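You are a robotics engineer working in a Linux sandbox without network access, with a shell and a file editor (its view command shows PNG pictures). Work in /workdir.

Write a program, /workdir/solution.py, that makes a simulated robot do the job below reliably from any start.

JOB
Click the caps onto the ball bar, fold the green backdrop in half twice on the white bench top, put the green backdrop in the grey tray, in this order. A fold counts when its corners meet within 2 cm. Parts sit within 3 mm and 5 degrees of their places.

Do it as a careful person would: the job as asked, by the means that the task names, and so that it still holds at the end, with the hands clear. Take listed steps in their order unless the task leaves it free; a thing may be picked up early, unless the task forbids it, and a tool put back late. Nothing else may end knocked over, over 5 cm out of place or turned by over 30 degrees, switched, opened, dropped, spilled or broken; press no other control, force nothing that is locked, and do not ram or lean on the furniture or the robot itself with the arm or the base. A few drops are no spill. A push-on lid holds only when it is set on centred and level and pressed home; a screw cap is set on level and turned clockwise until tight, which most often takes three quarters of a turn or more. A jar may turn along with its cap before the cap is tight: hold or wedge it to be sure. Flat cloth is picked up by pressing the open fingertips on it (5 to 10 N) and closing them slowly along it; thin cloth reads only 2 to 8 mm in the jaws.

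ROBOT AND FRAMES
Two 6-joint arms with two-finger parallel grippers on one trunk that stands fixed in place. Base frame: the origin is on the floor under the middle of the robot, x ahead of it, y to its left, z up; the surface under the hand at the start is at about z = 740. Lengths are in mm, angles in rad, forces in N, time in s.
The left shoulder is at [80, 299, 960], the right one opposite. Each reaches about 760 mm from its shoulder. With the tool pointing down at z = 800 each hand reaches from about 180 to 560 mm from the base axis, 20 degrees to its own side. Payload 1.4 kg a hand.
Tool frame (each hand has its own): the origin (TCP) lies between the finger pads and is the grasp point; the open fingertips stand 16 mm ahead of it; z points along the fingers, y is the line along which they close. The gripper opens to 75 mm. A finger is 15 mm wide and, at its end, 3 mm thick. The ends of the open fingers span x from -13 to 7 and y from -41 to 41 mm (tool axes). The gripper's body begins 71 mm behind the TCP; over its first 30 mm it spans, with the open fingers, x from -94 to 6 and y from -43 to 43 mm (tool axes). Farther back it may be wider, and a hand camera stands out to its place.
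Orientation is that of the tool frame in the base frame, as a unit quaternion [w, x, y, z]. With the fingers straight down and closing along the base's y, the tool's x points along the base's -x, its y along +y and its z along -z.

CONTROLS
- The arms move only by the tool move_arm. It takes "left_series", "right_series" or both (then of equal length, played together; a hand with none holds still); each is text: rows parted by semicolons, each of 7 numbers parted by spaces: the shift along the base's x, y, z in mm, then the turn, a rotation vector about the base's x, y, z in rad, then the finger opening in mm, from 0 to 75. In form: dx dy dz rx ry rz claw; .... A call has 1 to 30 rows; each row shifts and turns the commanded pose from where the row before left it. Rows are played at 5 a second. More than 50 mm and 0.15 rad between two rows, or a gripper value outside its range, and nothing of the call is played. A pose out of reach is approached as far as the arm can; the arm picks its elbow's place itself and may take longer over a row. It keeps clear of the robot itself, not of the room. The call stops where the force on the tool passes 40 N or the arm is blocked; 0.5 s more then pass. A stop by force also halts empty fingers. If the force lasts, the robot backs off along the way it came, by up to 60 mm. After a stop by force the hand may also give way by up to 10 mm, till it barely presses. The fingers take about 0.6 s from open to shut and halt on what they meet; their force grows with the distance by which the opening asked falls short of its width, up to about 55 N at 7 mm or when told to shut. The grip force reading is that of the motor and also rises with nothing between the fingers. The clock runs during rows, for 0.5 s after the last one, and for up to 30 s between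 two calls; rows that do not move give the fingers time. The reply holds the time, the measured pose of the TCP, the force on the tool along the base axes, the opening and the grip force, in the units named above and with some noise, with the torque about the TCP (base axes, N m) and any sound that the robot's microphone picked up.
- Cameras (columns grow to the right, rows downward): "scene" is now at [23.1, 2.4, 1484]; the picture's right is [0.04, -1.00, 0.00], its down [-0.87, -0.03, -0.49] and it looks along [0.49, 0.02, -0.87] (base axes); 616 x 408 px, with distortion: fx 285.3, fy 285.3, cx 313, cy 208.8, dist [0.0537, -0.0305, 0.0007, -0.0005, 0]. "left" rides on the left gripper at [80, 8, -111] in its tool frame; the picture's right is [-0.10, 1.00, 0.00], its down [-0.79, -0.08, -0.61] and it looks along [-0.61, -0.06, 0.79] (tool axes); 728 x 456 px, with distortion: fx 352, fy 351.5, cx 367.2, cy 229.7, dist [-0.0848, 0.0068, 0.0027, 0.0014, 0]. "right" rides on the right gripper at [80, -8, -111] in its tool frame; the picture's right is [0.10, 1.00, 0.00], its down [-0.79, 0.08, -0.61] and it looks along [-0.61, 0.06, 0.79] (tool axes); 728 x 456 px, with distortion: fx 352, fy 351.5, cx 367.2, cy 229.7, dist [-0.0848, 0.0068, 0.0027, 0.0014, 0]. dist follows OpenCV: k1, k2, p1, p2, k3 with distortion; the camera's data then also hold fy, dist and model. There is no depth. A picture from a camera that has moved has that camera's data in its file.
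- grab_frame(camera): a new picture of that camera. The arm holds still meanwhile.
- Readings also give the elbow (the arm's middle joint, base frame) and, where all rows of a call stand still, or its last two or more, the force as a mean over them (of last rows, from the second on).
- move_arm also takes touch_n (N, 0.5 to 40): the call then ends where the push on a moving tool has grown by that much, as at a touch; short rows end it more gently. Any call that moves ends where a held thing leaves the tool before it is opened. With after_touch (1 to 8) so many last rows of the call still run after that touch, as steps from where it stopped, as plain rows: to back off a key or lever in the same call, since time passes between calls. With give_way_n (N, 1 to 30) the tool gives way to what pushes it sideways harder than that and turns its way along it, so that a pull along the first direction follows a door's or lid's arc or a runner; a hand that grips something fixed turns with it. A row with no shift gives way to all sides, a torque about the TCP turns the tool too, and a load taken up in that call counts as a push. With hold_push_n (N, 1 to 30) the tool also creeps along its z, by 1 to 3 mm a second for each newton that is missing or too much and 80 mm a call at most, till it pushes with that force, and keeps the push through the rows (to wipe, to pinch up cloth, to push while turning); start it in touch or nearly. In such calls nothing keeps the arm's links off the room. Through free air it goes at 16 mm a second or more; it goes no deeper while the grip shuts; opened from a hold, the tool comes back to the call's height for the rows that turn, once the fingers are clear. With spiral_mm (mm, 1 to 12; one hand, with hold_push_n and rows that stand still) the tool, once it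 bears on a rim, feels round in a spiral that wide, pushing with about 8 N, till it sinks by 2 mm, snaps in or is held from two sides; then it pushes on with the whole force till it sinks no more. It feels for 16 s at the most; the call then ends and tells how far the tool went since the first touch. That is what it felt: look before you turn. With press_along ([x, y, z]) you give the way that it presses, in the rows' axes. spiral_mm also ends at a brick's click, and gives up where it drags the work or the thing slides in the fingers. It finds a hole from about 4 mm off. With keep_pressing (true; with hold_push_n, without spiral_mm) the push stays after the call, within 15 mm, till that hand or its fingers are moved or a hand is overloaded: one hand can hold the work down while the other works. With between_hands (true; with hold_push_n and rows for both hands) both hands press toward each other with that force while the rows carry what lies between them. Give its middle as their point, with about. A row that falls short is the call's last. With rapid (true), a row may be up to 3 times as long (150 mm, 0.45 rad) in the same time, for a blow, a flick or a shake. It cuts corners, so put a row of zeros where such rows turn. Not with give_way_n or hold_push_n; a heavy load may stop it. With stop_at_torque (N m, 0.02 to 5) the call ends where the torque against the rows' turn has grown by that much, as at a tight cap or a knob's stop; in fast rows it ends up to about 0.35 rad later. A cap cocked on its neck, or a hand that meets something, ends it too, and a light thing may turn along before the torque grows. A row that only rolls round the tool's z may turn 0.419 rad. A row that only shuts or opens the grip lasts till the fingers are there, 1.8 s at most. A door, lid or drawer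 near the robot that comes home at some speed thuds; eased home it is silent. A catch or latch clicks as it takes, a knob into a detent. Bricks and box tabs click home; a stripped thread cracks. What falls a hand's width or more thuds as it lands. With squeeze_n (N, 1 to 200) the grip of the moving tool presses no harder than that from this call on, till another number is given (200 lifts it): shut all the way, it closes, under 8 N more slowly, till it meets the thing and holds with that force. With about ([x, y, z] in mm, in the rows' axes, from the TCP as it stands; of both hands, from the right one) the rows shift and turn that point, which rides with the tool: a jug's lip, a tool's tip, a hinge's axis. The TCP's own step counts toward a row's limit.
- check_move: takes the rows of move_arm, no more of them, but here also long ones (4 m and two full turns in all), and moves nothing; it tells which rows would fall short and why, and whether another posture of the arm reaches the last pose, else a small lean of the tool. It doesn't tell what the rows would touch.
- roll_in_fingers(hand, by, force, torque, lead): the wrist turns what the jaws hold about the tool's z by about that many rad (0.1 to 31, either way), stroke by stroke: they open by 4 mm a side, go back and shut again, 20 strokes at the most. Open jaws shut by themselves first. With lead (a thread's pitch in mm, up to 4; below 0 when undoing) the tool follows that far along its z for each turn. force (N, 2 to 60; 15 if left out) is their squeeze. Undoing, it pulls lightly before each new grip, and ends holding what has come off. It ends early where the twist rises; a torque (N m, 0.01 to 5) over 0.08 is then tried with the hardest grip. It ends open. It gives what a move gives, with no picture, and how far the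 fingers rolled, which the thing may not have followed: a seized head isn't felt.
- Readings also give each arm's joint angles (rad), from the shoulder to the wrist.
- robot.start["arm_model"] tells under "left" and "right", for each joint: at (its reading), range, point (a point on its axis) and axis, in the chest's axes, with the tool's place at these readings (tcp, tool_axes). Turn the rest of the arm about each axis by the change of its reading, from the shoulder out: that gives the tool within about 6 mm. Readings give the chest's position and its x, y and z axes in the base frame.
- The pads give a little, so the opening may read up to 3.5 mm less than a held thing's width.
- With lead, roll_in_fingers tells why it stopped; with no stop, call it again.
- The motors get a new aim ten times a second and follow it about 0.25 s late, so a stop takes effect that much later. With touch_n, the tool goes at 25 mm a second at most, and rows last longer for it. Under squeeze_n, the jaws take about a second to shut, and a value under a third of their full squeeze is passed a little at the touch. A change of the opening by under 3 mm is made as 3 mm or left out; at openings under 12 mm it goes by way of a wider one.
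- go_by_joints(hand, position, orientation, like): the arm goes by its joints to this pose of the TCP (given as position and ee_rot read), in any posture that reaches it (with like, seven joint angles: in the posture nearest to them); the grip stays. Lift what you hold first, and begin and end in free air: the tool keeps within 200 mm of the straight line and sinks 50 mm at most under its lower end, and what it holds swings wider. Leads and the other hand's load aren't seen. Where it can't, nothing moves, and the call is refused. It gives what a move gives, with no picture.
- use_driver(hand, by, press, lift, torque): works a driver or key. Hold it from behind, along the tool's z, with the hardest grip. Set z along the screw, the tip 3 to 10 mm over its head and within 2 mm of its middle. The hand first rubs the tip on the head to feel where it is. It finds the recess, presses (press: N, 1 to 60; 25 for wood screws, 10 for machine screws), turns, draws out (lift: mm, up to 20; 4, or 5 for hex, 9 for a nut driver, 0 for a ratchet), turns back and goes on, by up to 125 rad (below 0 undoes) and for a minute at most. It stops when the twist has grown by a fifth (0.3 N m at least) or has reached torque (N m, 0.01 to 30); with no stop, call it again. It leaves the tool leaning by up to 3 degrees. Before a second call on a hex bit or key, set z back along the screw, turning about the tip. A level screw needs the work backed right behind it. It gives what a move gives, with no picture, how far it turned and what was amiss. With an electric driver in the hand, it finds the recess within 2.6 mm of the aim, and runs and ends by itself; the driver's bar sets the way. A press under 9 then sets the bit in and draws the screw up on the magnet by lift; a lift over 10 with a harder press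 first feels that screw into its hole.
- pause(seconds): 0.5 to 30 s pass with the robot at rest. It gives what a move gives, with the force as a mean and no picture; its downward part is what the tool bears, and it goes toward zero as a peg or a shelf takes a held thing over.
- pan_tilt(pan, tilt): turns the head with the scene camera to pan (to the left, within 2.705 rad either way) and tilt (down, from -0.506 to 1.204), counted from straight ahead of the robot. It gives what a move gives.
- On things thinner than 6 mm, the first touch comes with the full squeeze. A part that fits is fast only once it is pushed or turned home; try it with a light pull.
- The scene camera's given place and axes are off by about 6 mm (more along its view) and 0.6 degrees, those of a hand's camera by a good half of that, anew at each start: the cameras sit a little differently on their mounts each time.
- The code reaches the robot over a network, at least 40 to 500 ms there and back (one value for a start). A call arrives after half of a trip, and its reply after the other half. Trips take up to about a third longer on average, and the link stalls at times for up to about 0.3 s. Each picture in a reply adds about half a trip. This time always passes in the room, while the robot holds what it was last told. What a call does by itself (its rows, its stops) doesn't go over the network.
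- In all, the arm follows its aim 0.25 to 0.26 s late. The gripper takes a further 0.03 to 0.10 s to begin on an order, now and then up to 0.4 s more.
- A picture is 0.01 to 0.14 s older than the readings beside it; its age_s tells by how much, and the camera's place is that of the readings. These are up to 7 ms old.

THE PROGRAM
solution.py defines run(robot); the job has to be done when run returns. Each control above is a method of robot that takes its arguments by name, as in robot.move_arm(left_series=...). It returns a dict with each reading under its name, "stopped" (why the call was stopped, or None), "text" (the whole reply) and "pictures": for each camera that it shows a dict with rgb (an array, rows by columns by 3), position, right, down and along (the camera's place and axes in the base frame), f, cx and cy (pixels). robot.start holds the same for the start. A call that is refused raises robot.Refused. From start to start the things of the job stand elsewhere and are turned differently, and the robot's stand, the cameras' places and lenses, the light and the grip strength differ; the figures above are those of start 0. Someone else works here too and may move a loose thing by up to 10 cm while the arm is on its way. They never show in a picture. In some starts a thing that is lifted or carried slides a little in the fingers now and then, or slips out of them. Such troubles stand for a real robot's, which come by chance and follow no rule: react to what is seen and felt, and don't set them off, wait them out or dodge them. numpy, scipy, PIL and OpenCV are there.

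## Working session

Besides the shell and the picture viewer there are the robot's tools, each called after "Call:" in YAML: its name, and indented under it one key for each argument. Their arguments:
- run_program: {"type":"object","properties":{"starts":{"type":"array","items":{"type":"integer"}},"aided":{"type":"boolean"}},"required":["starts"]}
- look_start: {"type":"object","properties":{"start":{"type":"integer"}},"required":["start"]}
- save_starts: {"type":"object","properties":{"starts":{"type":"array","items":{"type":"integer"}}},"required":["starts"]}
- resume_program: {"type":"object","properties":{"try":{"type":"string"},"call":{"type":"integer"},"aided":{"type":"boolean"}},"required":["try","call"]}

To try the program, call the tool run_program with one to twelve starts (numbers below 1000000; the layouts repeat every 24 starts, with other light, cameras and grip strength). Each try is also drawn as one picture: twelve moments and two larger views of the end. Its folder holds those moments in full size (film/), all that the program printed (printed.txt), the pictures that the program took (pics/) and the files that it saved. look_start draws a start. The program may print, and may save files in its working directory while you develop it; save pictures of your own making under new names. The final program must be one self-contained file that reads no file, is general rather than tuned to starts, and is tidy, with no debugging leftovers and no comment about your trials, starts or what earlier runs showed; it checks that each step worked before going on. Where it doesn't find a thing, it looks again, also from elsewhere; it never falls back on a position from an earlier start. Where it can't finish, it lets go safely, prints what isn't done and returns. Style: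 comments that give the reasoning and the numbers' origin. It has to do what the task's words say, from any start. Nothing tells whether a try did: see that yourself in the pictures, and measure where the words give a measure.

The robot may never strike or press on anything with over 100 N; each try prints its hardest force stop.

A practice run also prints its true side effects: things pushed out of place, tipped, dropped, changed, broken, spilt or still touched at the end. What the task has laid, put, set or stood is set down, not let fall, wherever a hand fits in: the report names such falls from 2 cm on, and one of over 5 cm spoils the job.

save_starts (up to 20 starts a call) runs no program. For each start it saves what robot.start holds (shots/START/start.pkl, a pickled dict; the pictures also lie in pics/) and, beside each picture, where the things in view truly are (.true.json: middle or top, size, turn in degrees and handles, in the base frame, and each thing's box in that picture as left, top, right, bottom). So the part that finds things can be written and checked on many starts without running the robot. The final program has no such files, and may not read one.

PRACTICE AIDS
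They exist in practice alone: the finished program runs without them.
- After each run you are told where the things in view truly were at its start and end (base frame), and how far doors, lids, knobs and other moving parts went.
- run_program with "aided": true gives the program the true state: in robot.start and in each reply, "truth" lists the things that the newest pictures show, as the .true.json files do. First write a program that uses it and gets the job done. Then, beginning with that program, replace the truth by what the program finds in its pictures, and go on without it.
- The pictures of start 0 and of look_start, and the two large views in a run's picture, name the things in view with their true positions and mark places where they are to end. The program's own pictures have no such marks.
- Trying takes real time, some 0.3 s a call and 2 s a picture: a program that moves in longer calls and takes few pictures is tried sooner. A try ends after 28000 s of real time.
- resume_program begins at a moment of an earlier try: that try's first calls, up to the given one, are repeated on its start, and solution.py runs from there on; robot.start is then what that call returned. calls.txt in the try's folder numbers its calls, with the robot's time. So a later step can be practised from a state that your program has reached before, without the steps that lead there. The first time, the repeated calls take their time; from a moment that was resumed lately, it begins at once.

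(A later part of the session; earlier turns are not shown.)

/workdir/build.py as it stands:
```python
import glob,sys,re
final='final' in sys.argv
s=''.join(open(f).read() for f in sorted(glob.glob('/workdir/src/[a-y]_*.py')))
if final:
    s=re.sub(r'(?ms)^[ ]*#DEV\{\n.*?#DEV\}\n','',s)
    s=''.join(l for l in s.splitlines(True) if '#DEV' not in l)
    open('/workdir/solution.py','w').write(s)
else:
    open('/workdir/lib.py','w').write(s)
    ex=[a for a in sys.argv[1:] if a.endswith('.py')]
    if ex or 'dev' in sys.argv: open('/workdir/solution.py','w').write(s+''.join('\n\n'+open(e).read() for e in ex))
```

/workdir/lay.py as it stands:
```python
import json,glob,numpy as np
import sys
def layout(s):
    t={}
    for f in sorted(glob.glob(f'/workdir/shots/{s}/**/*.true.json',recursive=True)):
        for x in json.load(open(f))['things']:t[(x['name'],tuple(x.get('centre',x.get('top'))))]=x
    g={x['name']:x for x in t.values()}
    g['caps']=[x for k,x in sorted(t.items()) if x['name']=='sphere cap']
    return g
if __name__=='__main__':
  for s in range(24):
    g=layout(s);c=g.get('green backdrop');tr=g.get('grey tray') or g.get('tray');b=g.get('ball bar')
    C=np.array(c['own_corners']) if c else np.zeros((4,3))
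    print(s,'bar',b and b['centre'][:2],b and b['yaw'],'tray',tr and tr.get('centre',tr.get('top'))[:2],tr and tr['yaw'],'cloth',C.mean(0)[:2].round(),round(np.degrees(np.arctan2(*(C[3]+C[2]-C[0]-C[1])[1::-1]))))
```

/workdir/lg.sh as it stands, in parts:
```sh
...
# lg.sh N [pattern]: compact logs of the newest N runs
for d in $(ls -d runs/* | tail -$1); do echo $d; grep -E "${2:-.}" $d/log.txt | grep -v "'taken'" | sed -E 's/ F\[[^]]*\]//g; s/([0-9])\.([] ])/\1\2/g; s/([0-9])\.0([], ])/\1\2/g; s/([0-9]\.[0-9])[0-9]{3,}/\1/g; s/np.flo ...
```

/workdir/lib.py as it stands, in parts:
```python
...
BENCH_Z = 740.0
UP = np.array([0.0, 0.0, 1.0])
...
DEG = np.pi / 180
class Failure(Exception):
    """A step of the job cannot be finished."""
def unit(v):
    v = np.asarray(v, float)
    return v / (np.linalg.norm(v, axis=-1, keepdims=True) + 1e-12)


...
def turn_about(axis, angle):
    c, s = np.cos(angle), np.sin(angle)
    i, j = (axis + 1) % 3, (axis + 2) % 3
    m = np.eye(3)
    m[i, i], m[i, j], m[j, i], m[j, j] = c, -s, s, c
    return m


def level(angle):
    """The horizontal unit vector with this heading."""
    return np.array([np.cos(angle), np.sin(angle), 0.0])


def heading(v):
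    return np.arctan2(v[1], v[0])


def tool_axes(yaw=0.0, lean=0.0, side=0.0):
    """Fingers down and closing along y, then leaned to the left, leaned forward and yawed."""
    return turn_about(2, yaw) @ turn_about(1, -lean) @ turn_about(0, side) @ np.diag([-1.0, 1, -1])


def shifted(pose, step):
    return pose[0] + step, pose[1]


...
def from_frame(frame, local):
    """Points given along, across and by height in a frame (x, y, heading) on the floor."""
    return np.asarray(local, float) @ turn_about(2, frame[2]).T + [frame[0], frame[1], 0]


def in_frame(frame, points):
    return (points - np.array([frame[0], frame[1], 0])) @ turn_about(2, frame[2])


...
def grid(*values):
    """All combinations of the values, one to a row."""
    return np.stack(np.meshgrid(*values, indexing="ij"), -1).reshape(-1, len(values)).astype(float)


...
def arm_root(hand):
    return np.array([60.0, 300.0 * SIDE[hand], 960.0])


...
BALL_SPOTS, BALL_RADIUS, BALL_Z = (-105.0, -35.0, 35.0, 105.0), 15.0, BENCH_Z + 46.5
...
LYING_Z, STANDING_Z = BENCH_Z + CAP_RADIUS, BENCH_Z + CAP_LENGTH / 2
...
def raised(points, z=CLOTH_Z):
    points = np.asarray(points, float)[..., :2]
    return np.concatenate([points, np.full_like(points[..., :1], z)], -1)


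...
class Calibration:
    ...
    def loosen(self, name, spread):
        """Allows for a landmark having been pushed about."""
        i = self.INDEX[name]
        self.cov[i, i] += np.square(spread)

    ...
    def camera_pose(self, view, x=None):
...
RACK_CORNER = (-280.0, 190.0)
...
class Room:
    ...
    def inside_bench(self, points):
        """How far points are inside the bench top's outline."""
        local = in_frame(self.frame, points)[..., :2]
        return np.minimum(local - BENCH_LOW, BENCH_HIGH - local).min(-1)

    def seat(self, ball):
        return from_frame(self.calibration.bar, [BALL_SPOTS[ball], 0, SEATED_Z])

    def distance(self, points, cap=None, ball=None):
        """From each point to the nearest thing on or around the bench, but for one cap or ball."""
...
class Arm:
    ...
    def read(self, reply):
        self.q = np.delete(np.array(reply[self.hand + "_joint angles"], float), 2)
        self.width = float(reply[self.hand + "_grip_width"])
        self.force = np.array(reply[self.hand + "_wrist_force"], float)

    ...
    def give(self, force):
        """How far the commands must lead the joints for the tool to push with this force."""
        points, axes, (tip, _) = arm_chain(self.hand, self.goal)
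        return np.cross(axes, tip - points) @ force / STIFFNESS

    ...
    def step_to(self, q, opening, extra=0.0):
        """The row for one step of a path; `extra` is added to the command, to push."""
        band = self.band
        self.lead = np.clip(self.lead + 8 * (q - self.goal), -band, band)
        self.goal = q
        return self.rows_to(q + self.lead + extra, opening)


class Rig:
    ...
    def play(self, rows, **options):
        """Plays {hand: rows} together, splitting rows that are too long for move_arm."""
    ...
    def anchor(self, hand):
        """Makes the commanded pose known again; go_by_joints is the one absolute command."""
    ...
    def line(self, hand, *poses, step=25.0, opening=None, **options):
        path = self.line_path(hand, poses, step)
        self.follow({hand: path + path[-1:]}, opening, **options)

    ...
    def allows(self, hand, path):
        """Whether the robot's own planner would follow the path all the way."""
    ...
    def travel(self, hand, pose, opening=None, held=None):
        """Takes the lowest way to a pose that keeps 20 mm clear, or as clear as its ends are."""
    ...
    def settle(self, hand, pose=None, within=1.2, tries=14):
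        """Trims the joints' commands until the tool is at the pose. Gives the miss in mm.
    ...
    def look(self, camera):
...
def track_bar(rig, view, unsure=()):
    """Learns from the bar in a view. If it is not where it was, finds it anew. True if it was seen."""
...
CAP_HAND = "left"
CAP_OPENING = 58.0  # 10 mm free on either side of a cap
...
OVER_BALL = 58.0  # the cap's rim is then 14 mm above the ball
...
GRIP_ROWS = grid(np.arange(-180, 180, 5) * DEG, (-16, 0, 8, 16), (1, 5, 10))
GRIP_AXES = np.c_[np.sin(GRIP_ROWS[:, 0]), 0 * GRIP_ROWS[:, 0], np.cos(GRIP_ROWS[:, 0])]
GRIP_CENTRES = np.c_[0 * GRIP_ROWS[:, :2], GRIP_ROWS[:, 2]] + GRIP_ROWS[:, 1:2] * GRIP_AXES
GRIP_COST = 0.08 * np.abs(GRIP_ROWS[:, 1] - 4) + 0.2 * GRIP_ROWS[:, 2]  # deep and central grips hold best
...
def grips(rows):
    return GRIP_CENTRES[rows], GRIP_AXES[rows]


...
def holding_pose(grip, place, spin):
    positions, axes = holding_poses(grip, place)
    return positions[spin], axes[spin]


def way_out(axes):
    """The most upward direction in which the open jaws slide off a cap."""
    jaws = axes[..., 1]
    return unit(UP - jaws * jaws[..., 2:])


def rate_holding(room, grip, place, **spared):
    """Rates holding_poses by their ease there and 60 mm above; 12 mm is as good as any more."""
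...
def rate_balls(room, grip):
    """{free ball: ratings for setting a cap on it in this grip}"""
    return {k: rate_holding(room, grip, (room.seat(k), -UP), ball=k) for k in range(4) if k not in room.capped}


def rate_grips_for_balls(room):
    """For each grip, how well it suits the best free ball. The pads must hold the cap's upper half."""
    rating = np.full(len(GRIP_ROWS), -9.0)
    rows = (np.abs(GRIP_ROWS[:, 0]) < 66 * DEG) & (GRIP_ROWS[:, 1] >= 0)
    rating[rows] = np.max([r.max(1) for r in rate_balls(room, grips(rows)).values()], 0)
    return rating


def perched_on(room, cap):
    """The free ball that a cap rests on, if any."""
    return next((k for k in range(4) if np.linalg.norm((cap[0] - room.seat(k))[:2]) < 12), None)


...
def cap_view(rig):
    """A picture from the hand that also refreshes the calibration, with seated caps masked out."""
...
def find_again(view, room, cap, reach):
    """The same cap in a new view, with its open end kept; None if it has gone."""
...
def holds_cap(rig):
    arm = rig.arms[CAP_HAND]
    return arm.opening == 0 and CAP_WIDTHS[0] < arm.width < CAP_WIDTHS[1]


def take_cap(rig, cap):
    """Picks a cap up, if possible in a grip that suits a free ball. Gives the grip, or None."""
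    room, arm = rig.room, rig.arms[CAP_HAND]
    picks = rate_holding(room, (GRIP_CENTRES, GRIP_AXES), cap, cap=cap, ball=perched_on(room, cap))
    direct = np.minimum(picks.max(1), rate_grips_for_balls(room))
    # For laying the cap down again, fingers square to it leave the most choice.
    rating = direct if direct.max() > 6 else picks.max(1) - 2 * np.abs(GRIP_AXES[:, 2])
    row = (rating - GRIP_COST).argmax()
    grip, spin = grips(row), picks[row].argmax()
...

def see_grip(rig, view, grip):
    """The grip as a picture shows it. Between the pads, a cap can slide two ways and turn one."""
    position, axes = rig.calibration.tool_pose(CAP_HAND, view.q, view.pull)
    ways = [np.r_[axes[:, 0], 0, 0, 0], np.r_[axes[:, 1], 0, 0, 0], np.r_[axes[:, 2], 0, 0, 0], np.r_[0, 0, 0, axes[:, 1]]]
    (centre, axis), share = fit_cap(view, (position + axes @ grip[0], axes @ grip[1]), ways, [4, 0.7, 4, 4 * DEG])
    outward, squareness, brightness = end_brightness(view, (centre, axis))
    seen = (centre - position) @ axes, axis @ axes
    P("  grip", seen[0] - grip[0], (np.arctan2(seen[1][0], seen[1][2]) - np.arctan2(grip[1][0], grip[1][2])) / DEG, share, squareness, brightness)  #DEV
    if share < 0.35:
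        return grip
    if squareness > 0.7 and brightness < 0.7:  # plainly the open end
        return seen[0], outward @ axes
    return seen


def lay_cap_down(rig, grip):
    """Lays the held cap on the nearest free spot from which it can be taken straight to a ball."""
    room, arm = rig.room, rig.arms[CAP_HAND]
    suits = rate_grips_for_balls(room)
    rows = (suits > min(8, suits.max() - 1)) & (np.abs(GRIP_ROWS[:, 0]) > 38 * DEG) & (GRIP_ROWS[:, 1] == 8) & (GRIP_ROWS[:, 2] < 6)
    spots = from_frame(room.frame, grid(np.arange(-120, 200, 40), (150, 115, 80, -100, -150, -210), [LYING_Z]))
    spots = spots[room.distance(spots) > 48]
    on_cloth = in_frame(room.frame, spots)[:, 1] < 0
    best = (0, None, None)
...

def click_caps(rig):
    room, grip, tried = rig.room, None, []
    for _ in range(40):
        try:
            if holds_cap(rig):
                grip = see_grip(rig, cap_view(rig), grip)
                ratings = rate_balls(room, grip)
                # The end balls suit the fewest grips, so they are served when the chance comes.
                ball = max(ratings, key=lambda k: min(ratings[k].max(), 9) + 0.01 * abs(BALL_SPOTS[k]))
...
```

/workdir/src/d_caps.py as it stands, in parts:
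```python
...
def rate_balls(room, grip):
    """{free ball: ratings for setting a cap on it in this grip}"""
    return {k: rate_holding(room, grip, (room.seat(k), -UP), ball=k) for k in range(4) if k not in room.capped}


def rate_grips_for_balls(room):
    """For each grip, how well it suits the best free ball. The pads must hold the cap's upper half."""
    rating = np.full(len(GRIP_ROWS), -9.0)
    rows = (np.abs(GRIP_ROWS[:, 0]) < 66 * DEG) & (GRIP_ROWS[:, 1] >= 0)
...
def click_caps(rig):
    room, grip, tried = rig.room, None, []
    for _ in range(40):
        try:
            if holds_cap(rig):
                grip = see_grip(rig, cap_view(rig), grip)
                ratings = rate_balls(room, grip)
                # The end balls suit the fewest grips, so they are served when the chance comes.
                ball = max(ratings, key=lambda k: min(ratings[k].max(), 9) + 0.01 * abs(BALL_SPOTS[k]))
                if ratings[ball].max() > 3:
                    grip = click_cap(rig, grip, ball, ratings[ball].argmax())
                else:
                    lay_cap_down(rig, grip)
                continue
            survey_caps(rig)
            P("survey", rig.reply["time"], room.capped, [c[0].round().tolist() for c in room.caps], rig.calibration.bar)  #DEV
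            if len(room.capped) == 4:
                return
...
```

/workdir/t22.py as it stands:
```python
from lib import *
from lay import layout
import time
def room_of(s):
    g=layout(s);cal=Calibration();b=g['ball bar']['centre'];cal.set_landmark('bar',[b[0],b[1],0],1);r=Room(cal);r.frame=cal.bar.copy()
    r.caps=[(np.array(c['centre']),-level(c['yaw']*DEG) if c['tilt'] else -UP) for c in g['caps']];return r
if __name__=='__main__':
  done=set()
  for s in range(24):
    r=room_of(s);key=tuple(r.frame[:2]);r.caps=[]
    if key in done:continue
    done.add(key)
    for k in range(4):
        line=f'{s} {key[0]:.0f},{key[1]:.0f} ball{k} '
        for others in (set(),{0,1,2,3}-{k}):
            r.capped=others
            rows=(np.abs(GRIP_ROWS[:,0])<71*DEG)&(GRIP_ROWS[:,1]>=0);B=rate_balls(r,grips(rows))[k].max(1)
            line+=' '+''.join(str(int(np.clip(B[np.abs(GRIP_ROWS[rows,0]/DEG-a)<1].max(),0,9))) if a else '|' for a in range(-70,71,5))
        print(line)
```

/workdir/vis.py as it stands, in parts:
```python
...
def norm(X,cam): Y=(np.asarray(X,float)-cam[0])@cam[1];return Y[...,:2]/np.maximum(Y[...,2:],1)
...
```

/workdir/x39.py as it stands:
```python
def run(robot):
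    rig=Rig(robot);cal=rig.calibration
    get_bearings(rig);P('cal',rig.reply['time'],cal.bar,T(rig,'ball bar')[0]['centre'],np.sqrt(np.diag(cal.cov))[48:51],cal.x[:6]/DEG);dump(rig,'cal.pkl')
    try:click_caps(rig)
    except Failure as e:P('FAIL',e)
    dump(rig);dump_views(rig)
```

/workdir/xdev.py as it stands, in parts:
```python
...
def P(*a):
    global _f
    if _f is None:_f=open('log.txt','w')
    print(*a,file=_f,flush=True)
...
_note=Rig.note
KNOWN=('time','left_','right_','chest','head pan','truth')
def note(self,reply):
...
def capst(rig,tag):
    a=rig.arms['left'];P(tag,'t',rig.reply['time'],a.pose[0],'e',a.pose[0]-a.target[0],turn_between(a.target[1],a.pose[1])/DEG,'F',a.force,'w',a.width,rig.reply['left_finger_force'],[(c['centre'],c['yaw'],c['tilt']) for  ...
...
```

```bash
cd /workdir
python3 - <<'E'
p='/workdir/src/d_caps.py';s=open(p).read()
a=s.index('def take_cap(');b=s.index('def see_grip(')
s=s[:a]+'''def choose_grip(room, cap):
    """The grip and spin in which to take a cap, if possible straight to a ball, and their rating."""
    picks = rate_holding(room, (GRIP_CENTRES, GRIP_AXES), cap, cap=cap, ball=perched_on(room, cap))
    direct = np.minimum(picks.max(1), rate_grips_for_balls(room))
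    # For laying the cap down again, fingers square to it leave the most choice.
    rating = direct if direct.max() > 6 else picks.max(1) - 2 * np.abs(GRIP_AXES[:, 2])
    row = (rating - GRIP_COST).argmax()
    P("  take", GRIP_ROWS[row] / [DEG, 1, 1], "direct", direct.max(), "pick", picks[row].max(), picks.max())  #DEV
    return grips(row), picks[row].argmax(), picks[row].max()


def take_cap(rig, cap):
    """Picks a cap up. Gives the grip, or None."""
    room, arm = rig.room, rig.arms[CAP_HAND]
    grip, spin, rating = choose_grip(room, cap)
    if rating < 4.5 and (roll_cap(rig, cap) or rating < 1):
        return None
    pose = holding_pose(grip, cap, spin)
    out = way_out(pose[1])
    rig.travel(CAP_HAND, shifted(pose, 60 * out), CAP_OPENING)
    rig.line(CAP_HAND, shifted(pose, 45 * out), step=8)
    seen = find_again(cap_view(rig), room, cap, 15)
    P("  above", seen and seen[0] - cap[0], seen and seen[1] @ cap[1])  #DEV
    if seen is None or np.linalg.norm(seen[0] - cap[0]) > 14 or seen[1] @ cap[1] < np.cos(12 * DEG):
        return None
    pose = holding_pose(grip, seen, spin)
    for height in (30, 6):
        rig.line(CAP_HAND, shifted(pose, height * out), step=6)
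        rig.settle(CAP_HAND, shifted(pose, height * out), within=2.5)
    rig.line(CAP_HAND, pose, step=3)
    capst(rig, "  at")  #DEV
    rig.grip({CAP_HAND: 0}, rows=1)
    if not holds_cap(rig):
        rig.grip({CAP_HAND: CAP_OPENING}, rows=1)
    else:
        room.caps = [other for other in room.caps if other is not cap]
    rig.line(CAP_HAND, shifted(arm.target, 12 * out), shifted(pose, 60 * out), step=10)
    return grip if holds_cap(rig) else None


def plan_roll(room, cap):
    """A stroke of the shut fingers that rolls a cap to where it is easier to take: its first pose and its shift."""
    centre, axis = cap
    outward = level(heading(centre - arm_root(CAP_HAND)))
    across = unit(np.cross(UP, axis)) if abs(axis[2]) < 0.7 else outward

    def gain(way):
        later = centre + 40 * way, axis
        if room.inside_bench(centre + 80 * way) < 25 or room.distance(later[0], cap=cap) < 28:
            return -np.inf
        return rate_holding(room, (GRIP_CENTRES, GRIP_AXES), later, cap=cap).max() - 2 * way @ outward

    way = max((across, -across), key=gain)
    # The fingertips start behind the cap and as far below its crest as the reach allows.
    behind, along, height = grid(np.arange(6, 35, 4), (-12, 0, 12), np.arange(20, 37, 2)).T
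    tips = raised(centre, BENCH_Z) - behind[:, None] * way + along[:, None] * axis + height[:, None] * UP
    turns = grid(heading(outward) + np.array([-10, 0, 10]) * DEG, np.arange(30, 71, 4) * DEG, np.arange(-90, 91, 30) * DEG)
    axes = np.array([tool_axes(yaw, lean) @ turn_about(2, roll) for yaw, lean, roll in turns])
    corners = axes @ np.array([[-7, -3, 16], [-7, 3, 16], [7, -3, 16], [7, 3, 16.0]]).T
    lowest = corners[np.arange(len(axes)), :, corners[:, 2].argmin(1)]
    positions, axes = (tips[:, None] - lowest).reshape(-1, 3), np.tile(axes, (len(tips), 1, 1))
    ease = room.ease(CAP_HAND, (positions, axes), 0)
    for shift in (30 * way, 60 * way):
        some = ease > 0
        ease[some] = np.minimum(ease[some], room.ease(CAP_HAND, (positions[some] + shift, axes[some]), 0, cap=cap))
    merit = np.where(ease > 1, np.minimum(ease, 4) - np.repeat(0.7 * height + 0.15 * np.abs(along), len(turns)), -np.inf)
    k = merit.argmax()
    P("  roll", way, gain(way), gain(-way), ease[k], behind[k // len(turns)], along[k // len(turns)], height[k // len(turns)], turns[k % len(turns)] / DEG)  #DEV
    return ((positions[k], axes[k]), 60 * way) if np.isfinite(merit[k] + gain(way)) else None


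def roll_cap(rig, cap):
    """Rolls a cap that is hard to reach. False if there is no way to."""
    stroke = plan_roll(rig.room, cap)
    if stroke is None:
        return False
    pose, shift = stroke
    rig.travel(CAP_HAND, shifted(pose, 45 * UP), 0)
    rig.line(CAP_HAND, shifted(pose, 20 * UP), step=5)
    rig.settle(CAP_HAND, shifted(pose, 20 * UP), within=2.5, tries=5)
    rig.line(CAP_HAND, pose, step=3)
    capst(rig, "  hook")  #DEV
    rig.look(CAP_HAND)  #DEV
    rig.line(CAP_HAND, shifted(pose, shift), step=3)  # slowly, or the cap would run on
    rig.look(CAP_HAND)  #DEV
    capst(rig, "  rolled")  #DEV
    rig.line(CAP_HAND, shifted(pose, shift + 50 * UP), step=10)
    return True


'''+s[b:]
a=s.index('def lay_cap_down(');b=s.index('def click_caps(')
s=s[:a]+'''def choose_resting_place(room, grip, near):
    """Where to lay the held cap, and with which spin, so that it can be taken straight to a ball.

    Failing that, it goes where it can be gripped squarely, since that grip can turn it any way.
    """
    plain = (GRIP_ROWS[:, 1] > 0) & (GRIP_ROWS[:, 2] == 1)
    worth = np.where(np.abs(GRIP_AXES[:, 2]) < 0.01, 5, rate_grips_for_balls(room) * (np.abs(GRIP_AXES[:, 0]) > 0.6))
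    rows = plain & (worth > 3)
    spots = from_frame(room.frame, grid(np.arange(-120, 200, 40), (150, 115, 80, -100, -150), [LYING_Z + 3]))
    spots = spots[room.distance(spots) > 48]
    on_cloth = in_frame(room.frame, spots)[:, 1] < 0  # a last resort: the fingers may ruck it
    best = (0, None, None)
    for k in np.argsort(np.linalg.norm(spots - near, axis=1) + 1000 * on_cloth):
        if best[0] > (4 if on_cloth[k] else 9):
            break
        for angle in np.arange(0, 360, 22.5) * DEG:
            place = spots[k], level(angle)
            rating = rate_holding(room, grip, place)
            if rating.max() > best[0]:
                onward = np.minimum(rate_holding(room, grips(rows), (spots[k] - 3 * UP, place[1])).max(1), worth[rows])
                merit = min(rating.max(), max(onward.max(), 1))
                best = max(best, (merit, place, rating.argmax()), key=lambda choice: choice[0])
    P("  lay", best)  #DEV
    return best[1:]


def lay_cap_down(rig, grip):
    room, arm = rig.room, rig.arms[CAP_HAND]
    place, spin = choose_resting_place(room, grip, arm.pose[0])
    if place is None:
        raise Failure("there is no room to lay a cap down")
    pose = holding_pose(grip, place, spin)
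    out = way_out(pose[1])
    rig.travel(CAP_HAND, shifted(pose, 60 * out), held=grip[0])
    rig.line(CAP_HAND, shifted(pose, 20 * out), shifted(pose, -5 * out), step=6)
    rig.grip({CAP_HAND: CAP_OPENING}, rows=1)
    capst(rig, "  laid")  #DEV
    rig.line(CAP_HAND, shifted(pose, 60 * out), step=8)
    room.caps.append(place)


def press_home(rig, pose):
    """Lowers the held cap over a ball and pushes ever harder until it clicks. True if it is home."""
    arm, clicks = rig.arms[CAP_HAND], rig.clicks
    try:
        rig.line(CAP_HAND, shifted(pose, 22 * UP), step=4)
        capst(rig, "  half")  #DEV
        if arm.pose[0][2] > pose[0][2] + 36:  # the rim stands on the ball
            return False
        rig.line(CAP_HAND, pose, step=4)
        for force in (8, 14, 19, 24, 29, 34):  # caps click at about 15 N
            rig.play({CAP_HAND: [arm.step_to(arm.goal, 0, arm.give(-force * UP))] + [np.zeros(7)] * 2})
            if rig.clicks > clicks or arm.pose[0][2] < pose[0][2] - 14:
                break
        rig.play({CAP_HAND: [arm.step_to(arm.goal, 0, arm.give(-share * force * UP)) for share in (0.6, 0.3, 0)]})
        capst(rig, "  F%d" % force)  #DEV
    except Stopped:
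        pass  # that ends the push too; what counts is the click
    return rig.clicks > clicks


def click_cap(rig, grip, ball, spin):
    """Sets the held cap on a ball. If it will not click, it is lifted off again."""
    room = rig.room
    pose = holding_pose(grip, (room.seat(ball), -UP), spin)
    rig.travel(CAP_HAND, shifted(pose, (OVER_BALL + 10) * UP), held=grip[0])
    for _ in range(3):
        view = rig.look(CAP_HAND)
        seen = track_bar(rig, view)
        view.pose = rig.calibration.camera_pose(view)
        grip = see_grip(rig, view, grip)
        before, pose = pose, holding_pose(grip, (room.seat(ball), -UP), spin)
        P("  over", ball, seen, getattr(view, "bar_fit", 0), pose[0] - before[0])  #DEV
        if np.linalg.norm(pose[0] - before[0]) > 25 or rate_balls(room, grip)[ball][spin] < 0 or not holds_cap(rig):
            return grip  # the bar or the cap has moved: plan again
        rig.line(CAP_HAND, shifted(pose, OVER_BALL * UP), step=6)
        rig.settle(CAP_HAND, shifted(pose, OVER_BALL * UP), within=1.8)
        capst(rig, "  over")  #DEV
        clicked = press_home(rig, pose)
        rig.calibration.loosen("bar", [2, 2, 1 * DEG])
        if clicked:  # the bar is loose, and would come up with the cap
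            room.capped.add(ball)
            rig.grip({CAP_HAND: CAP_OPENING}, rows=1)
        rig.line(CAP_HAND, shifted(pose, (OVER_BALL + 10) * UP), step=8)
        rig.anchor(CAP_HAND)
        if clicked:
            return None
    lay_cap_down(rig, grip)


'''+s[b:]
open(p,'w').write(s)
p='/workdir/xdev.py';s=open(p).read()
s=s.replace("KNOWN=('time',","KNOWN=('stops so far','time',")
open(p,'w').write(s)
E
python3 build.py; cat > t24.py <<'E'
import lib,sys
from t22 import *
np.set_printoptions(precision=1,suppress=True,linewidth=190)
log=[]
lib.P=lambda *a:log.append(a)
def sim(s):
    rng=np.random.default_rng(s);r=room_of(s);out=f'{s:2d}';t=time.time()
    for it in range(16):
        if len(r.capped)==4:break
        cap=min(r.caps,key=lambda c:np.linalg.norm(c[0]-arm_root('left')))
        grip,spin,rating=choose_grip(r,cap)
        if rating<4.5:
            k=plan_roll(r,cap);out+=f' ROLL({rating:.1f}){log[-1][1:]}'
            if k:r.caps=[c if c is not cap else (cap[0]+k[1]/2,cap[1]) for c in r.caps];continue
        r.caps=[c for c in r.caps if c is not cap];grip=(grip[0]+rng.normal(0,1.5,3)*[1,0,1],grip[1])
        th=np.arctan2(grip[1][0],grip[1][2])/DEG
        R=rate_balls(r,grip);ball=max(R,key=lambda k:min(R[k].max(),9)+.01*abs(BALL_SPOTS[k]))
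        if R[ball].max()>3:r.capped.add(ball);out+=f' {th:.0f}>B{ball}({min(rating,R[ball].max()):.0f})'
        else:
            pl,sp=choose_resting_place(r,grip,cap[0])
            if pl is None:out+=' NOROOM';break
            r.caps.append((pl[0]-3*UP,pl[1]));out+=f' {th:.0f}>lay({log[-1][1][0]:.0f}{"C" if in_frame(r.frame,pl[0])[1]<0 else ""})'
    return out+f' {time.time()-t:.0f}s'
if __name__=='__main__':
    from multiprocessing import Pool
    for o in Pool(4).imap(sim,[int(a) for a in sys.argv[1:]] or range(24)):print(o.replace('np.float64','').replace('array',''))
E
nproc; OMP_NUM_THREADS=1 python3 t24.py
```

```text
2
 0 -95>lay(12) -50>B0(11) -45>B3(12) -45>B1(11) 135>lay(11) -50>B2(11) 72s
 1 -90>lay(12) -45>B0(12) -45>B3(12) -55>B1(9) -45>B2(12) 63s
 2 -45>B0(12) 90>lay(11) -45>B3(9) -90>lay(12) -45>B1(12) 130>lay(11) 60>B2(11) 71s
 3 65>B0(10) -45>B3(12) 105>lay(11) -45>B1(12) ROLL(2.8)(([-0.7,  0.7, -0. ]), (12.381603849229824), (10.781549187678237), (5.183005829959029), (26.0), (0.0), (20.0), ([ 6.2, 30. , 60. ])) 110>lay(10) -45>B2(11) 84s
 4 -45>B0(12) 90>lay(11) -45>B1(11) 115>lay(11) -45>B2(12) ROLL(4.2)(([-0.5, -0.9,  0. ]), (12.489465378552115), (-1.23797507768804), (5.078763661631626), (30.0), (0.0), (20.0), ([ -9.8,  66. , -90. ])) -40>B3(12) 69s
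 5 60>B0(10) -90>lay(12) -45>B3(12) 60>B2(10) -45>B1(10) 62s
 6 75>lay(9) 60>B0(11) 60>B3(9) -50>B1(9) 125>lay(11) -45>B2(12) 72s
 7 -45>B0(12) -90>lay(10) -45>B3(11) -45>B1(8) 135>lay(9) 60>B2(11) 59s
 8 60>B0(5) -90>lay(8) -45>B1(12) -40>B2(11) 135>lay(5) -90>lay(7) -45>B3(6) 53s
 9 90>lay(11) -45>B0(12) -90>lay(12) -45>B3(12) -50>B1(11) 110>lay(11) -45>B2(12) 100s
10 65>B3(8) -80>lay(12) -45>B0(12) 100>lay(11) -45>B1(12) -50>B2(11) 80s
11 115>lay(7) -50>B0(11) 10>B1(12) 90>lay(11) -45>B2(10) 135>lay(5) -90>lay(5) 95>lay(5) 95>lay(5) 95>lay(5) 95>lay(5) 95>lay(5) 95>lay(5) 95>lay(5) 95>lay(5) 95>lay(5) 143s
12 90>lay(10) 60>B0(11) -85>lay(12) -45>B3(12) -45>B1(12) 135>lay(9) -45>B2(11) 103s
13 -90>lay(11) -45>B0(12) -55>B3(9) 115>lay(11) -45>B1(12) ROLL(-0.6)(([-0.6,  0.8, -0. ]), (0.6604065712601829), (-1.842031076037443), (3.2773224491282686), (34.0), (0.0), (20.0), ([ 1.4, 66. , 60. ])) ROLL(-1.0)(([-0.6,  0.8, -0. ]), (0.47603892025588257), (-1.5058821314549007), (4.280554398365414), (30.0), (0.0), (20.0), ([ 3.5, 58. , 60. ])) ROLL(-1.1)(([-0.6,  0.8, -0. ]), (3.6943960604744754), (1.7141653821455225), (5.097075694547254), (26.0), (0.0), (20.0), ([15.6, 54. , 60. ])) ROLL(-0.7)(([-0.6,  0.8, -0. ]), (12.719118401869128), (-1.2477536998564551), (4.0549167564062145), (26.0), (0.0), (20.0), ([-2.2, 42. , 60. ])) 130>lay(10) 60>B2(11) 154s
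14 90>lay(11) -45>B0(12) -50>B3(12) -90>lay(10) -45>B1(12) 125>lay(11) -45>B2(12) 85s
15 -95>lay(11) -45>B0(12) 90>lay(11) -50>B3(11) -45>B1(12) ROLL(-30.3)(([-0.9,  0.5,  0. ]), (0.5788304676033922), (-70.6618086842669), (3.8578884236071573), (34.0), (-12.0), (26.0), ([ 12.3,  62. , -60. ])) ROLL(-1.5)(([-0.9,  0.5,  0. ]), (9.895538354700838), (-41.63330151607852), (2.803869962679304), (34.0), (-12.0), (20.0), ([ 3.5, 54. , 60. ])) ROLL(2.4)(([-0.9,  0.5,  0. ]), (13.035111957881838), (-12.758490030826032), (4.678364437014543), (34.0), (0.0), (20.0), ([14.9, 54. , 30. ])) -45>B2(11) 118s
16 90>lay(10) -45>B0(10) 90>lay(11) -45>B1(12) -45>B3(9) 60>B2(11) 76s
17 95>lay(11) -45>B0(12) -90>lay(12) -45>B3(12) -50>B1(10) -90>lay(12) -45>B2(12) 99s
18 -45>B0(12) -45>B3(12) 95>lay(11) -45>B1(11) 115>lay(11) -45>B2(11) 53s
19 60>B0(11) -90>lay(12) -45>B3(12) 105>lay(11) -45>B1(11) -95>lay(11) -45>B2(12) 79s
20 -45>B0(8) -90>lay(10) -45>B3(12) -90>lay(12) -45>B1(12) 105>lay(11) -45>B2(12) 77s
21 -45>B0(12) 60>B3(10) 110>lay(11) -45>B1(11) 115>lay(11) -45>B2(12) 57s
22 105>lay(11) -45>B0(11) 95>lay(11) -45>B3(10) 95>lay(11) -45>B1(11) -40>B2(11) 76s
23 -75>lay(12) 65>B0(4) -90>lay(12) -45>B3(8) -45>B1(12) -45>B2(12) 49s
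```

```bash
cd /workdir && python3 - <<'E'
p='/workdir/src/d_caps.py';s=open(p).read()
s=s.replace('''    """{free ball: ratings for setting a cap on it in this grip}"""
    return {k: rate_holding(room, grip, (room.seat(k), -UP), ball=k) for k in range(4) if k not in room.capped}
''','''    """{free ball: ratings for setting a cap on it in this grip}

    The hand passes over the near balls on its way to the far ones, so those are served first.
    """
    free = [k for k in (3, 2, 1, 0) if k not in room.capped]
    return {k: np.minimum(rate_holding(room, grip, (room.seat(k), -UP), ball=k), most) for k, most in zip(free, (12, 7, 6.8, 6.6))}
''')
s=s.replace("rating = direct if direct.max() > 6 else","rating = direct if direct.max() > 4.5 else")
s=s.replace("worth = np.where(np.abs(GRIP_AXES[:, 2]) < 0.01, 5,","worth = np.where(np.abs(GRIP_AXES[:, 2]) < 0.01, 4,")
s=s.replace("if best[0] > (4 if on_cloth[k] else 9):","if best[0] > (3.9 if on_cloth[k] else min(8, worth.max() - 1)):")
s=s.replace('''                # The end balls suit the fewest grips, so they are served when the chance comes.
                ball = max(ratings, key=lambda k: min(ratings[k].max(), 9) + 0.01 * abs(BALL_SPOTS[k]))
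''','''                ball = max(ratings, key=lambda k: ratings[k].max())
''')
s=s.replace("if ratings[ball].max() > 3:","if ratings[ball].max() > 2:")
open(p,'w').write(s)
s=open('t24.py').read().replace("min(R[k].max(),9)+.01*abs(BALL_SPOTS[k])","R[k].max()").replace("R[ball].max()>3","R[ball].max()>2").replace("Pool(4)","Pool(2)").replace("{log[-1][1:]}","")
open('t24.py','w').write(s)
E
python3 build.py; OMP_NUM_THREADS=1 python3 t24.py 8 11 3 23 6 5 2 18; python3 build.py xdev.py x39.py
```

```text
 8 60>B0(5) -90>lay(7) -45>B2(7) -50>B3(7) 135>lay(4) -90>lay(10) -45>B1(12) 27s
11 115>lay(7) -40>B3(10) 50>B2(12) 90>lay(8) -45>B1(11) 135>lay(8) -45>B0(11) 44s
 3 65>B3(10) -45>B2(12) 105>lay(11) -45>B1(12) ROLL(2.8) 110>lay(11) -45>B0(11) 44s
23 -75>lay(12) 65>B1(4) -50>B3(7) -45>B2(12) -45>B0(12) 29s
 6 65>B3(5) 65>B2(8) -50>B1(10) 125>lay(11) -45>B0(12) 23s
 5 60>B3(10) -50>B0(6) 60>B2(10) -45>B1(6) 22s
 2 -45>B3(11) 90>lay(11) -45>B2(12) -90>lay(11) -45>B1(12) 130>lay(11) 60>B0(11) 42s
18 -45>B3(12) -45>B2(12) 125>lay(11) -45>B1(11) 115>lay(11) -45>B0(11) 30s
```

Call:
run_program:
  starts: [13,15,8,11]
  aided: true

```text
start 13: the program ran to its end; ended at 478 s after 228 calls; force stops 0; side effects: none; picture: runs/081_start13/film.png
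truly, at the start (base frame, mm): sphere cap middle [421.0, 440.0, 759.0], turned 102.0 degrees; sphere cap middle [780.0, 318.0, 759.0], turned 35.0 degrees; sphere cap middle [340.0, 428.0, 759.0], turned 155.0 degrees; sphere cap middle [630.0, 377.0, 759.0], turned 15.0 degrees; green backdrop middle [499.0, 43.0, 741.0], its own corners [[338.0, 225.0, 741.0], [354.0, -154.0, 741.0], [662.0, -140.0, 741.0], [642.0, 238.0, 742.0]], 99% lying open; white bench top top [598.0, -295.0, 740.0], turned -90.0 degrees; tray top [487.0, -348.0, 744.0], turned -90.0 degrees; ball bar middle [483.0, 290.0, 771.0], turned -90.0 degrees; grey tray middle [487.0, -348.0, 752.0], turned -90.0 degrees
truly, at the end (base frame, mm): sphere cap middle [518.0, 290.0, 783.0], turned -109.0 degrees; sphere cap middle [378.0, 290.0, 783.0], turned 120.0 degrees; sphere cap middle [588.0, 290.0, 783.0], turned -2.0 degrees; sphere cap middle [448.0, 290.0, 783.0], turned -45.0 degrees; green backdrop middle [499.0, 43.0, 741.0], its own corners [[338.0, 225.0, 741.0], [354.0, -154.0, 741.0], [662.0, -140.0, 741.0], [642.0, 238.0, 742.0]], 99% lying open; white bench top top [598.0, -295.0, 740.0], turned -90.0 degrees; tray top [487.0, -348.0, 744.0], turned -90.0 degrees; ball bar middle [483.0, 290.0, 771.0], turned -90.0 degrees; grey tray middle [487.0, -348.0, 752.0], turned -90.0 degrees

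start 15: the program ran to its end; ended at 712 s after 401 calls; force stops 0; side effects: none; picture: runs/081_start15/film.png
truly, at the start (base frame, mm): sphere cap middle [350.0, 372.0, 759.0], turned -45.0 degrees; sphere cap middle [578.0, 387.0, 759.0], turned 165.0 degrees; sphere cap middle [447.0, 442.0, 759.0], turned 16.0 degrees; sphere cap middle [781.0, 329.0, 759.0], turned -118.0 degrees; green backdrop middle [533.0, 34.0, 741.0], its own corners [[368.0, 212.0, 741.0], [393.0, -166.0, 741.0], [700.0, -145.0, 741.0], [672.0, 233.0, 742.0]], 99% lying open; white bench top top [598.0, -295.0, 740.0], turned -90.0 degrees; tray top [506.0, -340.0, 744.0], turned -98.0 degrees; ball bar middle [483.0, 290.0, 771.0], turned -90.0 degrees
truly, at the end (base frame, mm): sphere cap middle [448.0, 290.0, 783.0], turned -101.0 degrees; sphere cap middle [518.0, 290.0, 783.0], turned -97.0 degrees; sphere cap middle [588.0, 290.0, 783.0], turned 93.0 degrees; sphere cap middle [781.0, 329.0, 759.0], turned -118.0 degrees; green backdrop middle [533.0, 34.0, 741.0], its own corners [[368.0, 212.0, 741.0], [393.0, -166.0, 741.0], [700.0, -145.0, 741.0], [672.0, 233.0, 742.0]], 99% lying open; white bench top top [598.0, -295.0, 740.0], turned -90.0 degrees; tray top [506.0, -340.0, 744.0], turned -98.0 degrees; ball bar middle [483.0, 290.0, 771.0], turned -90.0 degrees; grey tray middle [506.0, -340.0, 752.0], turned -98.0 degrees

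start 8: the program ran to its end; ended at 476 s after 287 calls; force stops 0; side effects: bd cap2 is still touched; picture: runs/081_start8/film.png
truly, at the start (base frame, mm): sphere cap middle [396.0, 356.0, 759.0], turned -61.0 degrees; sphere cap middle [517.0, 349.0, 759.0], turned 155.0 degrees; sphere cap middle [564.0, 278.0, 759.0], turned 156.0 degrees; sphere cap middle [723.0, 272.0, 759.0], turned 1.0 degrees; green backdrop middle [544.0, -51.0, 741.0], its own corners [[375.0, 124.0, 741.0], [408.0, -254.0, 741.0], [714.0, -226.0, 741.0], [679.0, 150.0, 742.0]], 99% lying open; white bench top top [648.0, -395.0, 740.0], turned -90.0 degrees; tray top [537.0, -461.0, 744.0], turned -85.0 degrees; ball bar middle [533.0, 190.0, 771.0], turned -90.0 degrees
truly, at the end (base frame, mm): sphere cap middle [428.0, 190.0, 783.0], turned -113.0 degrees; sphere cap middle [498.0, 190.0, 783.0], turned -144.0 degrees; sphere cap middle [427.0, 274.0, 1233.0], turned 5.0 degrees; sphere cap middle [723.0, 272.0, 759.0], turned 1.0 degrees; green backdrop middle [544.0, -51.0, 741.0], its own corners [[375.0, 124.0, 741.0], [408.0, -254.0, 741.0], [714.0, -226.0, 741.0], [679.0, 150.0, 742.0]], 99% lying open; white bench top top [648.0, -395.0, 740.0], turned -90.0 degrees; tray top [537.0, -461.0, 744.0], turned -85.0 degrees; grey tray middle [537.0, -461.0, 752.0], turned -85.0 degrees

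start 11: the program ran to its end; ended at 384 s after 224 calls; force stops 0; side effects: none; picture: runs/081_start11/film.png
truly, at the start (base frame, mm): sphere cap middle [506.0, 302.0, 765.0], turned -75.0 degrees; sphere cap middle [701.0, 381.0, 759.0], turned -8.0 degrees; sphere cap middle [517.0, 391.0, 759.0], turned 7.0 degrees; sphere cap middle [432.0, 317.0, 759.0], turned 64.0 degrees; green backdrop middle [582.0, -9.0, 741.0], its own corners [[406.0, 158.0, 741.0], [455.0, -218.0, 741.0], [760.0, -177.0, 741.0], [708.0, 198.0, 742.0]], 99% lying open; white bench top top [648.0, -345.0, 740.0], turned -90.0 degrees; tray top [524.0, -404.0, 744.0], turned -92.0 degrees; ball bar middle [533.0, 240.0, 771.0], turned -90.0 degrees
truly, at the end (base frame, mm): sphere cap middle [568.0, 240.0, 783.0], turned -37.0 degrees; sphere cap middle [428.0, 240.0, 783.0], turned -75.0 degrees; sphere cap middle [498.0, 240.0, 783.0], turned 98.0 degrees; sphere cap middle [638.0, 240.0, 783.0], turned 125.0 degrees; green backdrop middle [582.0, -9.0, 741.0], its own corners [[406.0, 158.0, 741.0], [455.0, -218.0, 741.0], [760.0, -177.0, 741.0], [708.0, 198.0, 742.0]], 99% lying open; white bench top top [648.0, -345.0, 740.0], turned -90.0 degrees; tray top [524.0, -404.0, 744.0], turned -92.0 degrees; ball bar middle [533.0, 240.0, 771.0], turned -90.0 degrees
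```

```bash
cd /workdir; f(){ grep -vE "  (half|over t|at t|laid t|inspect|above|grip)|'taken'" runs/081_start$1/log.txt | sed -E 's/np.float64//g; s/array//g; s/ +/ /g;s/([0-9]\.[0-9])[0-9]{3,}/\1/g' | cut -c1-200; }; f 13 | tail -22; echo; f 15 | sed -n '18,34p'; echo; f 8 | tail -n +9 | head -40
```

```text
survey 210.3 {2, 3} [[630.0, 384.0, 759.0], [782.0, 325.0, 759.0]] [484.47 295.86 0. ]
 take [120. 8. 1.] direct -9.0 pick 11.9 11.9
 lay ((10.9), (([525.21, 377.59, 762. ]), ([ 0.38, -0.92, 0. ])), np.int64(14))
survey 267.6 {2, 3} [[540.0, 385.0, 759.0], [781.0, 326.0, 759.0]] [484.08 296.79 0.01]
 take [-45. 8. 1.] direct 11.5 pick 11.5 11.6
 over 1 True ((0.9), (1.8), 258) [-0.25 -0.38 -0.77]
 REPLY 316.1 ['heard: snap']
 F14 t 317.7 [448.88 295.28 792.93] e [-0.33 -2.27 0.45] [ 0.24 0.27 -0.51] F [-3.1 0.8 4.7] w 35.8 55.0 [([448.0, 290.0, 783.0], -45.0, 1)]
survey 328.4 {1, 2, 3} [[780.0, 326.0, 759.0]] [484.02 296.2 0. ]
 take [175. 0. 1.] direct -9.0 pick -0.6 -0.2
 roll [-0.58 0.81 -0. ] 0.3 -2.3 3.4 34.0 0.0 20.0 [ 1.98 66. 60. ]
 hook t 352.2 [784.88 291.11 766.44] e [-1.77 1.38 -6.3 ] [ 0.12 1.1 -0.01] F [-12.2 0.5 4.6] w 0.0 38.1 [([780.0, 318.0, 759.0], 35.0, 90)]
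 rolled t 358.1 [750.02 338.74 766.26] e [-1.34 -0.14 -4.95] [-0.46 0.31 -0.16] F [12.3 -0.3 -5.5] w 0.0 38.8 [([769.0, 356.0, 759.0], -90.0, 90)]
survey 366.5 {1, 2, 3} [[770.0, 362.0, 759.0]] [484.06 296.06 0. ]
 take [140. -16. 10.] direct -9.0 pick 7.0 7.0
 lay ((7.5), (([404.83, 411.26, 762. ]), ([-0.38, -0.92, 0. ])), np.int64(14))
survey 416.2 {1, 2, 3} [[403.0, 415.0, 759.0]] [484.07 295.98 0. ]
 take [60. 8. 5.] direct 11.0 pick 11.0 11.8
 over 0 True ((0.6), (1.4), 248) [-0.29 0.75 0.01]
 REPLY 467.0 ['heard: snap']
 F24 t 468.9 [376.58 298.54 794.28] e [ 1.12 -0.62 0.03] [-0.49 -0.8 -0.29] F [0.7 0.3 2.8] w 36.6 54.1 [([378.0, 290.0, 783.0], 120.0, 2)]
survey 477.4 {0, 1, 2, 3} [] [483.87 295.7 0. ]

survey 251.6 {2, 3} [[376.0, 365.0, 759.0], [796.0, 321.0, 759.0]] [495.76 284.83 -0.01]
 take [-50. 8. 5.] direct 11.5 pick 11.5 11.6
 over 1 True ((0.9), (4.0), 237) [ 0.3 0.29 -0.33]
 REPLY 302.3 ['heard: snap']
 F14 t 303.5 [460.75 282.04 795.17] e [-0.07 -1.22 0.71] [ 0.2 -0.05 -0.41] F [-3.7 1.2 4.6] w 36.2 59.0 [([448.0, 290.0, 783.0], -101.0, 0)]
survey 313.0 {1, 2, 3} [[796.0, 321.0, 759.0]] [496.11 284.88 -0.01]
 take [-20. 16. 10.] direct -44.4 pick -44.4 -44.4
 roll [-0.88 0.48 0. ] -4.5 -84.6 3.1 34.0 -12.0 30.0 [ 11.61 70. -60. ]
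STOPPED there is no clear way
survey 326.7 {1, 2, 3} [[797.0, 321.0, 759.0]] [496.39 284.81 -0.01]
 take [-20. 16. 10.] direct -45.1 pick -45.1 -45.1
 roll [-0.88 0.48 0. ] -5.1 -85.3 3.1 34.0 -12.0 30.0 [ 11.62 70. -60. ]
STOPPED there is no clear way
survey 340.0 {1, 2, 3} [[797.0, 321.0, 759.0]] [496.4 284.74 -0.01]
 take [-20. 16. 10.] direct -44.6 pick -44.6 -44.6
 roll [-0.88 0.48 0. ] -4.6 -84.8 3.5 34.0 -12.0 30.0 [ 11.62 70. -60. ]
STOPPED there is no clear way

 F8 t 159.3 [431.02 185.45 793.01] e [-1.55 -3.77 2.22] [ 0.69 0.76 -0.67] F [-9.5 5.7 5.9] w 35.9 50.1 [([428.0, 189.0, 783.0], -113.0, 1)]
survey 170.4 {0} [[526.0, 347.0, 759.0], [572.0, 276.0, 759.0], [730.0, 270.0, 759.0]] [537.52 187.86 -0.01]
 take [-90. 8. 5.] direct -0.9 pick 11.6 11.8
 lay ((6.8), (([498.92, 338.16, 762. ]), ([0.71, 0.71, 0. ])), np.int64(6))
STOPPED there is no clear way
 REPLY 233.3 ['the left forearm leant on something, up to 13 N', 'stopped in row 8 (left hand): the arm was blocked; the commanded pose is now the measured one']
STOPPED stopped in row 8 (left hand): the arm was blocked; the commanded pose is now the measured one
 REPLY 237.0 ['left hand out of reach, approached as far as the arm can: row 1 (row 1: joint 4 at its end (1 is at the shoulder); short by 10.0 mm and 0.0 rad)']
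survey 242.2 {0} [[506.0, 330.0, 759.0], [572.0, 277.0, 759.0], [729.0, 271.0, 759.0]] [536.41 188.99 -0.01]
 take [-50. 16. 1.] direct 7.0 pick 11.7 11.8
 over 1 True ((0.8), (1.2), 140) [ 0.38 -0.22 -0.81]
 REPLY 286.6 ['heard: snap']
 F8 t 288.1 [500.72 186.43 800.1 ] e [-0.09 0.15 1.33] [0.43 0.06 0.03] F [-3.4 -0.5 4. ] w 36.7 49.5 [([498.0, 190.0, 783.0], -144.0, 0)]
survey 298.0 {0, 1} [[571.0, 276.0, 759.0], [729.0, 270.0, 759.0]] [536.85 188.22 -0.01]
 take [-40. 8. 10.] direct 7.0 pick 11.2 11.8
STOPPED there is no clear way
STOPPED there is no clear way
STOPPED there is no clear way
STOPPED there is no clear way
STOPPED there is no clear way
STOPPED there is no clear way
 REPLY 347.9 ['left hand out of reach, approached as far as the arm can: row 3 (row 3: joint 4 at its end (1 is at the shoulder); short by 8.0 mm and 0.0 rad)']
STOPPED there is no clear way
 REPLY 351.2 ['left hand out of reach, approached as far as the arm can: row 1 (row 1: joint 4 at its end (1 is at the shoulder); short by 3.0 mm and 0.017 rad)']
 REPLY 353.5 ['left hand out of reach, approached as far as the arm can: row 1 (row 1: joint 4 at its end (1 is at the shoulder); short by 5.0 mm and 0.017 rad)']
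STOPPED there is no clear way
 REPLY 356.9 ['left hand out of reach, approached as far as the arm can: row 1 (row 1: joint 4 at its end (1 is at the shoulder); short by 4.0 mm and 0.017 rad)']
 REPLY 359.1 ['left hand out of reach, approached as far as the arm can: row 1 (row 1: joint 4 at its end (1 is at the shoulder); short by 5.0 mm and 0.017 rad)']
STOPPED there is no clear way
 REPLY 362.6 ['left hand out of reach, approached as far as the arm can: row 1 (row 1: joint 4 at its end (1 is at the shoulder); short by 4.0 mm and 0.017 rad)']
 REPLY 364.8 ['left hand out of reach, approached as far as the arm can: row 1 (row 1: joint 4 at its end (1 is at the shoulder); short by 5.0 mm and 0.017 rad)']
STOPPED there is no clear way
 REPLY 368.1 ['left hand out of reach, approached as far as the arm can: row 1 (row 1: joint 4 at its end (1 is at the shoulder); short by 4.0 mm and 0.017 rad)']
 REPLY 370.4 ['left hand out of reach, approached as far as the arm can: row 1 (row 1: joint 4 at its end (1 is at the shoulder); short by 5.0 mm and 0.017 rad)']
STOPPED there is no clear way
 REPLY 373.7 ['left hand out of reach, approached as far as the arm can: row 1 (row 1: joint 4 at its end (1 is at the shoulder); short by 4.0 mm and 0.017 rad)']
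 REPLY 376.0 ['left hand out of reach, approached as far as the arm can: row 1 (row 1: joint 4 at its end (1 is at the shoulder); short by 5.0 mm and 0.017 rad)']
STOPPED there is no clear way
 REPLY 379.3 ['left hand out of reach, approached as far as the arm can: row 1 (row 1: joint 4 at its end (1 is at the shoulder); short by 4.0 mm and 0.017 rad)']
 REPLY 381.6 ['left hand out of reach, approached as far as the arm can: row 1 (row 1: joint 4 at its end (1 is at the shoulder); short by 6.0 mm and 0.017 rad)']
```

```bash
cd /workdir && grep -n -A8 "take \[-40" runs/081_start8/log.txt | cut -c1-220 | head -12;  grep -n -B1 -A3 "lay (" runs/081_start8/log.txt | cut -c1-220 | head -6; awk '$2>318 && $2<345' runs/081_start8/calls.txt | tr '\n' ';'; echo;  awk '$2>205 && $2<240' runs/081_start8/calls.txt | tr '\n' ';'; echo; awk '$2>313 && $2<330' runs/081_start15/calls.txt | tr '\n' ';'
```

```text
50:  take [-40.   8.  10.] direct 7.0 pick 11.240474544593713 11.89629322337134
51-  above [-0.28 -0.14 -0.4 ] 0.9999941869207758
52-  at t 317.7 [552.35 279.31 763.43] e [-1.92  0.6  -1.58] [ 0.    0.37 -0.05] F [-6.1 -1.   4.6] w 57.5 0.0 [([564.0, 278.0, 759.0], 156.0, 90)]
53-  grip [-3.24 -0.21  3.14] -1.606294905462155 0.5125 0.9869905153979719 0.8373983739837398
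54-STOPPED there is no clear way
55-  grip [-0.94 -0.1   0.77] -2.0699895386567047 0.5625 0.9799703255207323 0.940677966101695
56-STOPPED there is no clear way
57-  grip [-0.36  0.02 -0.28] -0.9579832679826082 0.5185185185185185 0.97665485316018 0.9636363636363636
58-STOPPED there is no clear way
7-  grip [-0.16  0.18  0.19] 2.5958392998823268 0.7037037037037037 -0.07987055266384237 0.935933147632312
8:  lay (np.float64(4.516504771578388), (array([418.92, 338.56, 762.  ]), array([0.38, 0.92, 0.  ])), np.int64(10))
9-  laid t 103.2 [416.47 318.04 767.82] e [ 4.95 -5.1   5.28] [ 0.4  -1.25 -0.26] F [ 1.4 -1.1  0.4] w 57.5 0.1 [([432.0, 332.0, 759.0], -22.0, 90)]
10-survey 110.8 set() [[429.0, 337.0, 759.0], [525.0, 347.0, 759.0], [572.0, 276.0, 759.0], [730.0, 269.0, 759.0]] [538.01 187.52  -0.01]
11-  inspect (array([426.86, 337.37, 760.47]), array([0.41, 0.91, 0.  ])) (np.float32(0.7174033), np.float64(1.0)) 0.6948087293159032 0.9848024316109423 0.11999999999999997
--
153 319.5 s move_arm;154 322.0 s move_arm;155 322.4 s grab_frame;156 324.6 s move_arm;157 326.3 s move_arm;158 326.7 s grab_frame;159 329.0 s move_arm;160 330.7 s move_arm;161 331.0 s grab_frame;162 333.2 s move_arm;163 334.9 s move_arm;164 335.2 s grab_frame;165 337.4 s move_arm;166 339.0 s move_arm;167 339.4 s grab_frame;168 341.6 s move_arm;169 343.3 s move_arm;170 343.8 s grab_frame;
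94 206.8 s move_arm;95 209.3 s move_arm;96 209.7 s grab_frame;97 215.6 s check_move;98 218.9 s move_arm;99 222.4 s move_arm;100 224.1 s move_arm;101 226.8 s move_arm;102 228.7 s move_arm;103 230.4 s move_arm;104 231.0 s check_move;105 233.3 s move_arm;106 234.4 s go_by_joints;107 235.9 s move_arm;108 237.0 s move_arm;109 238.1 s go_by_joints;110 238.5 s check_move;
164 313.1 s grab_frame;165 313.5 s check_move;166 317.1 s move_arm;167 317.2 s grab_frame;168 321.9 s move_arm;169 323.3 s move_arm;170 323.5 s check_move;171 326.7 s move_arm;172 326.8 s grab_frame;173 327.2 s check_move;
```

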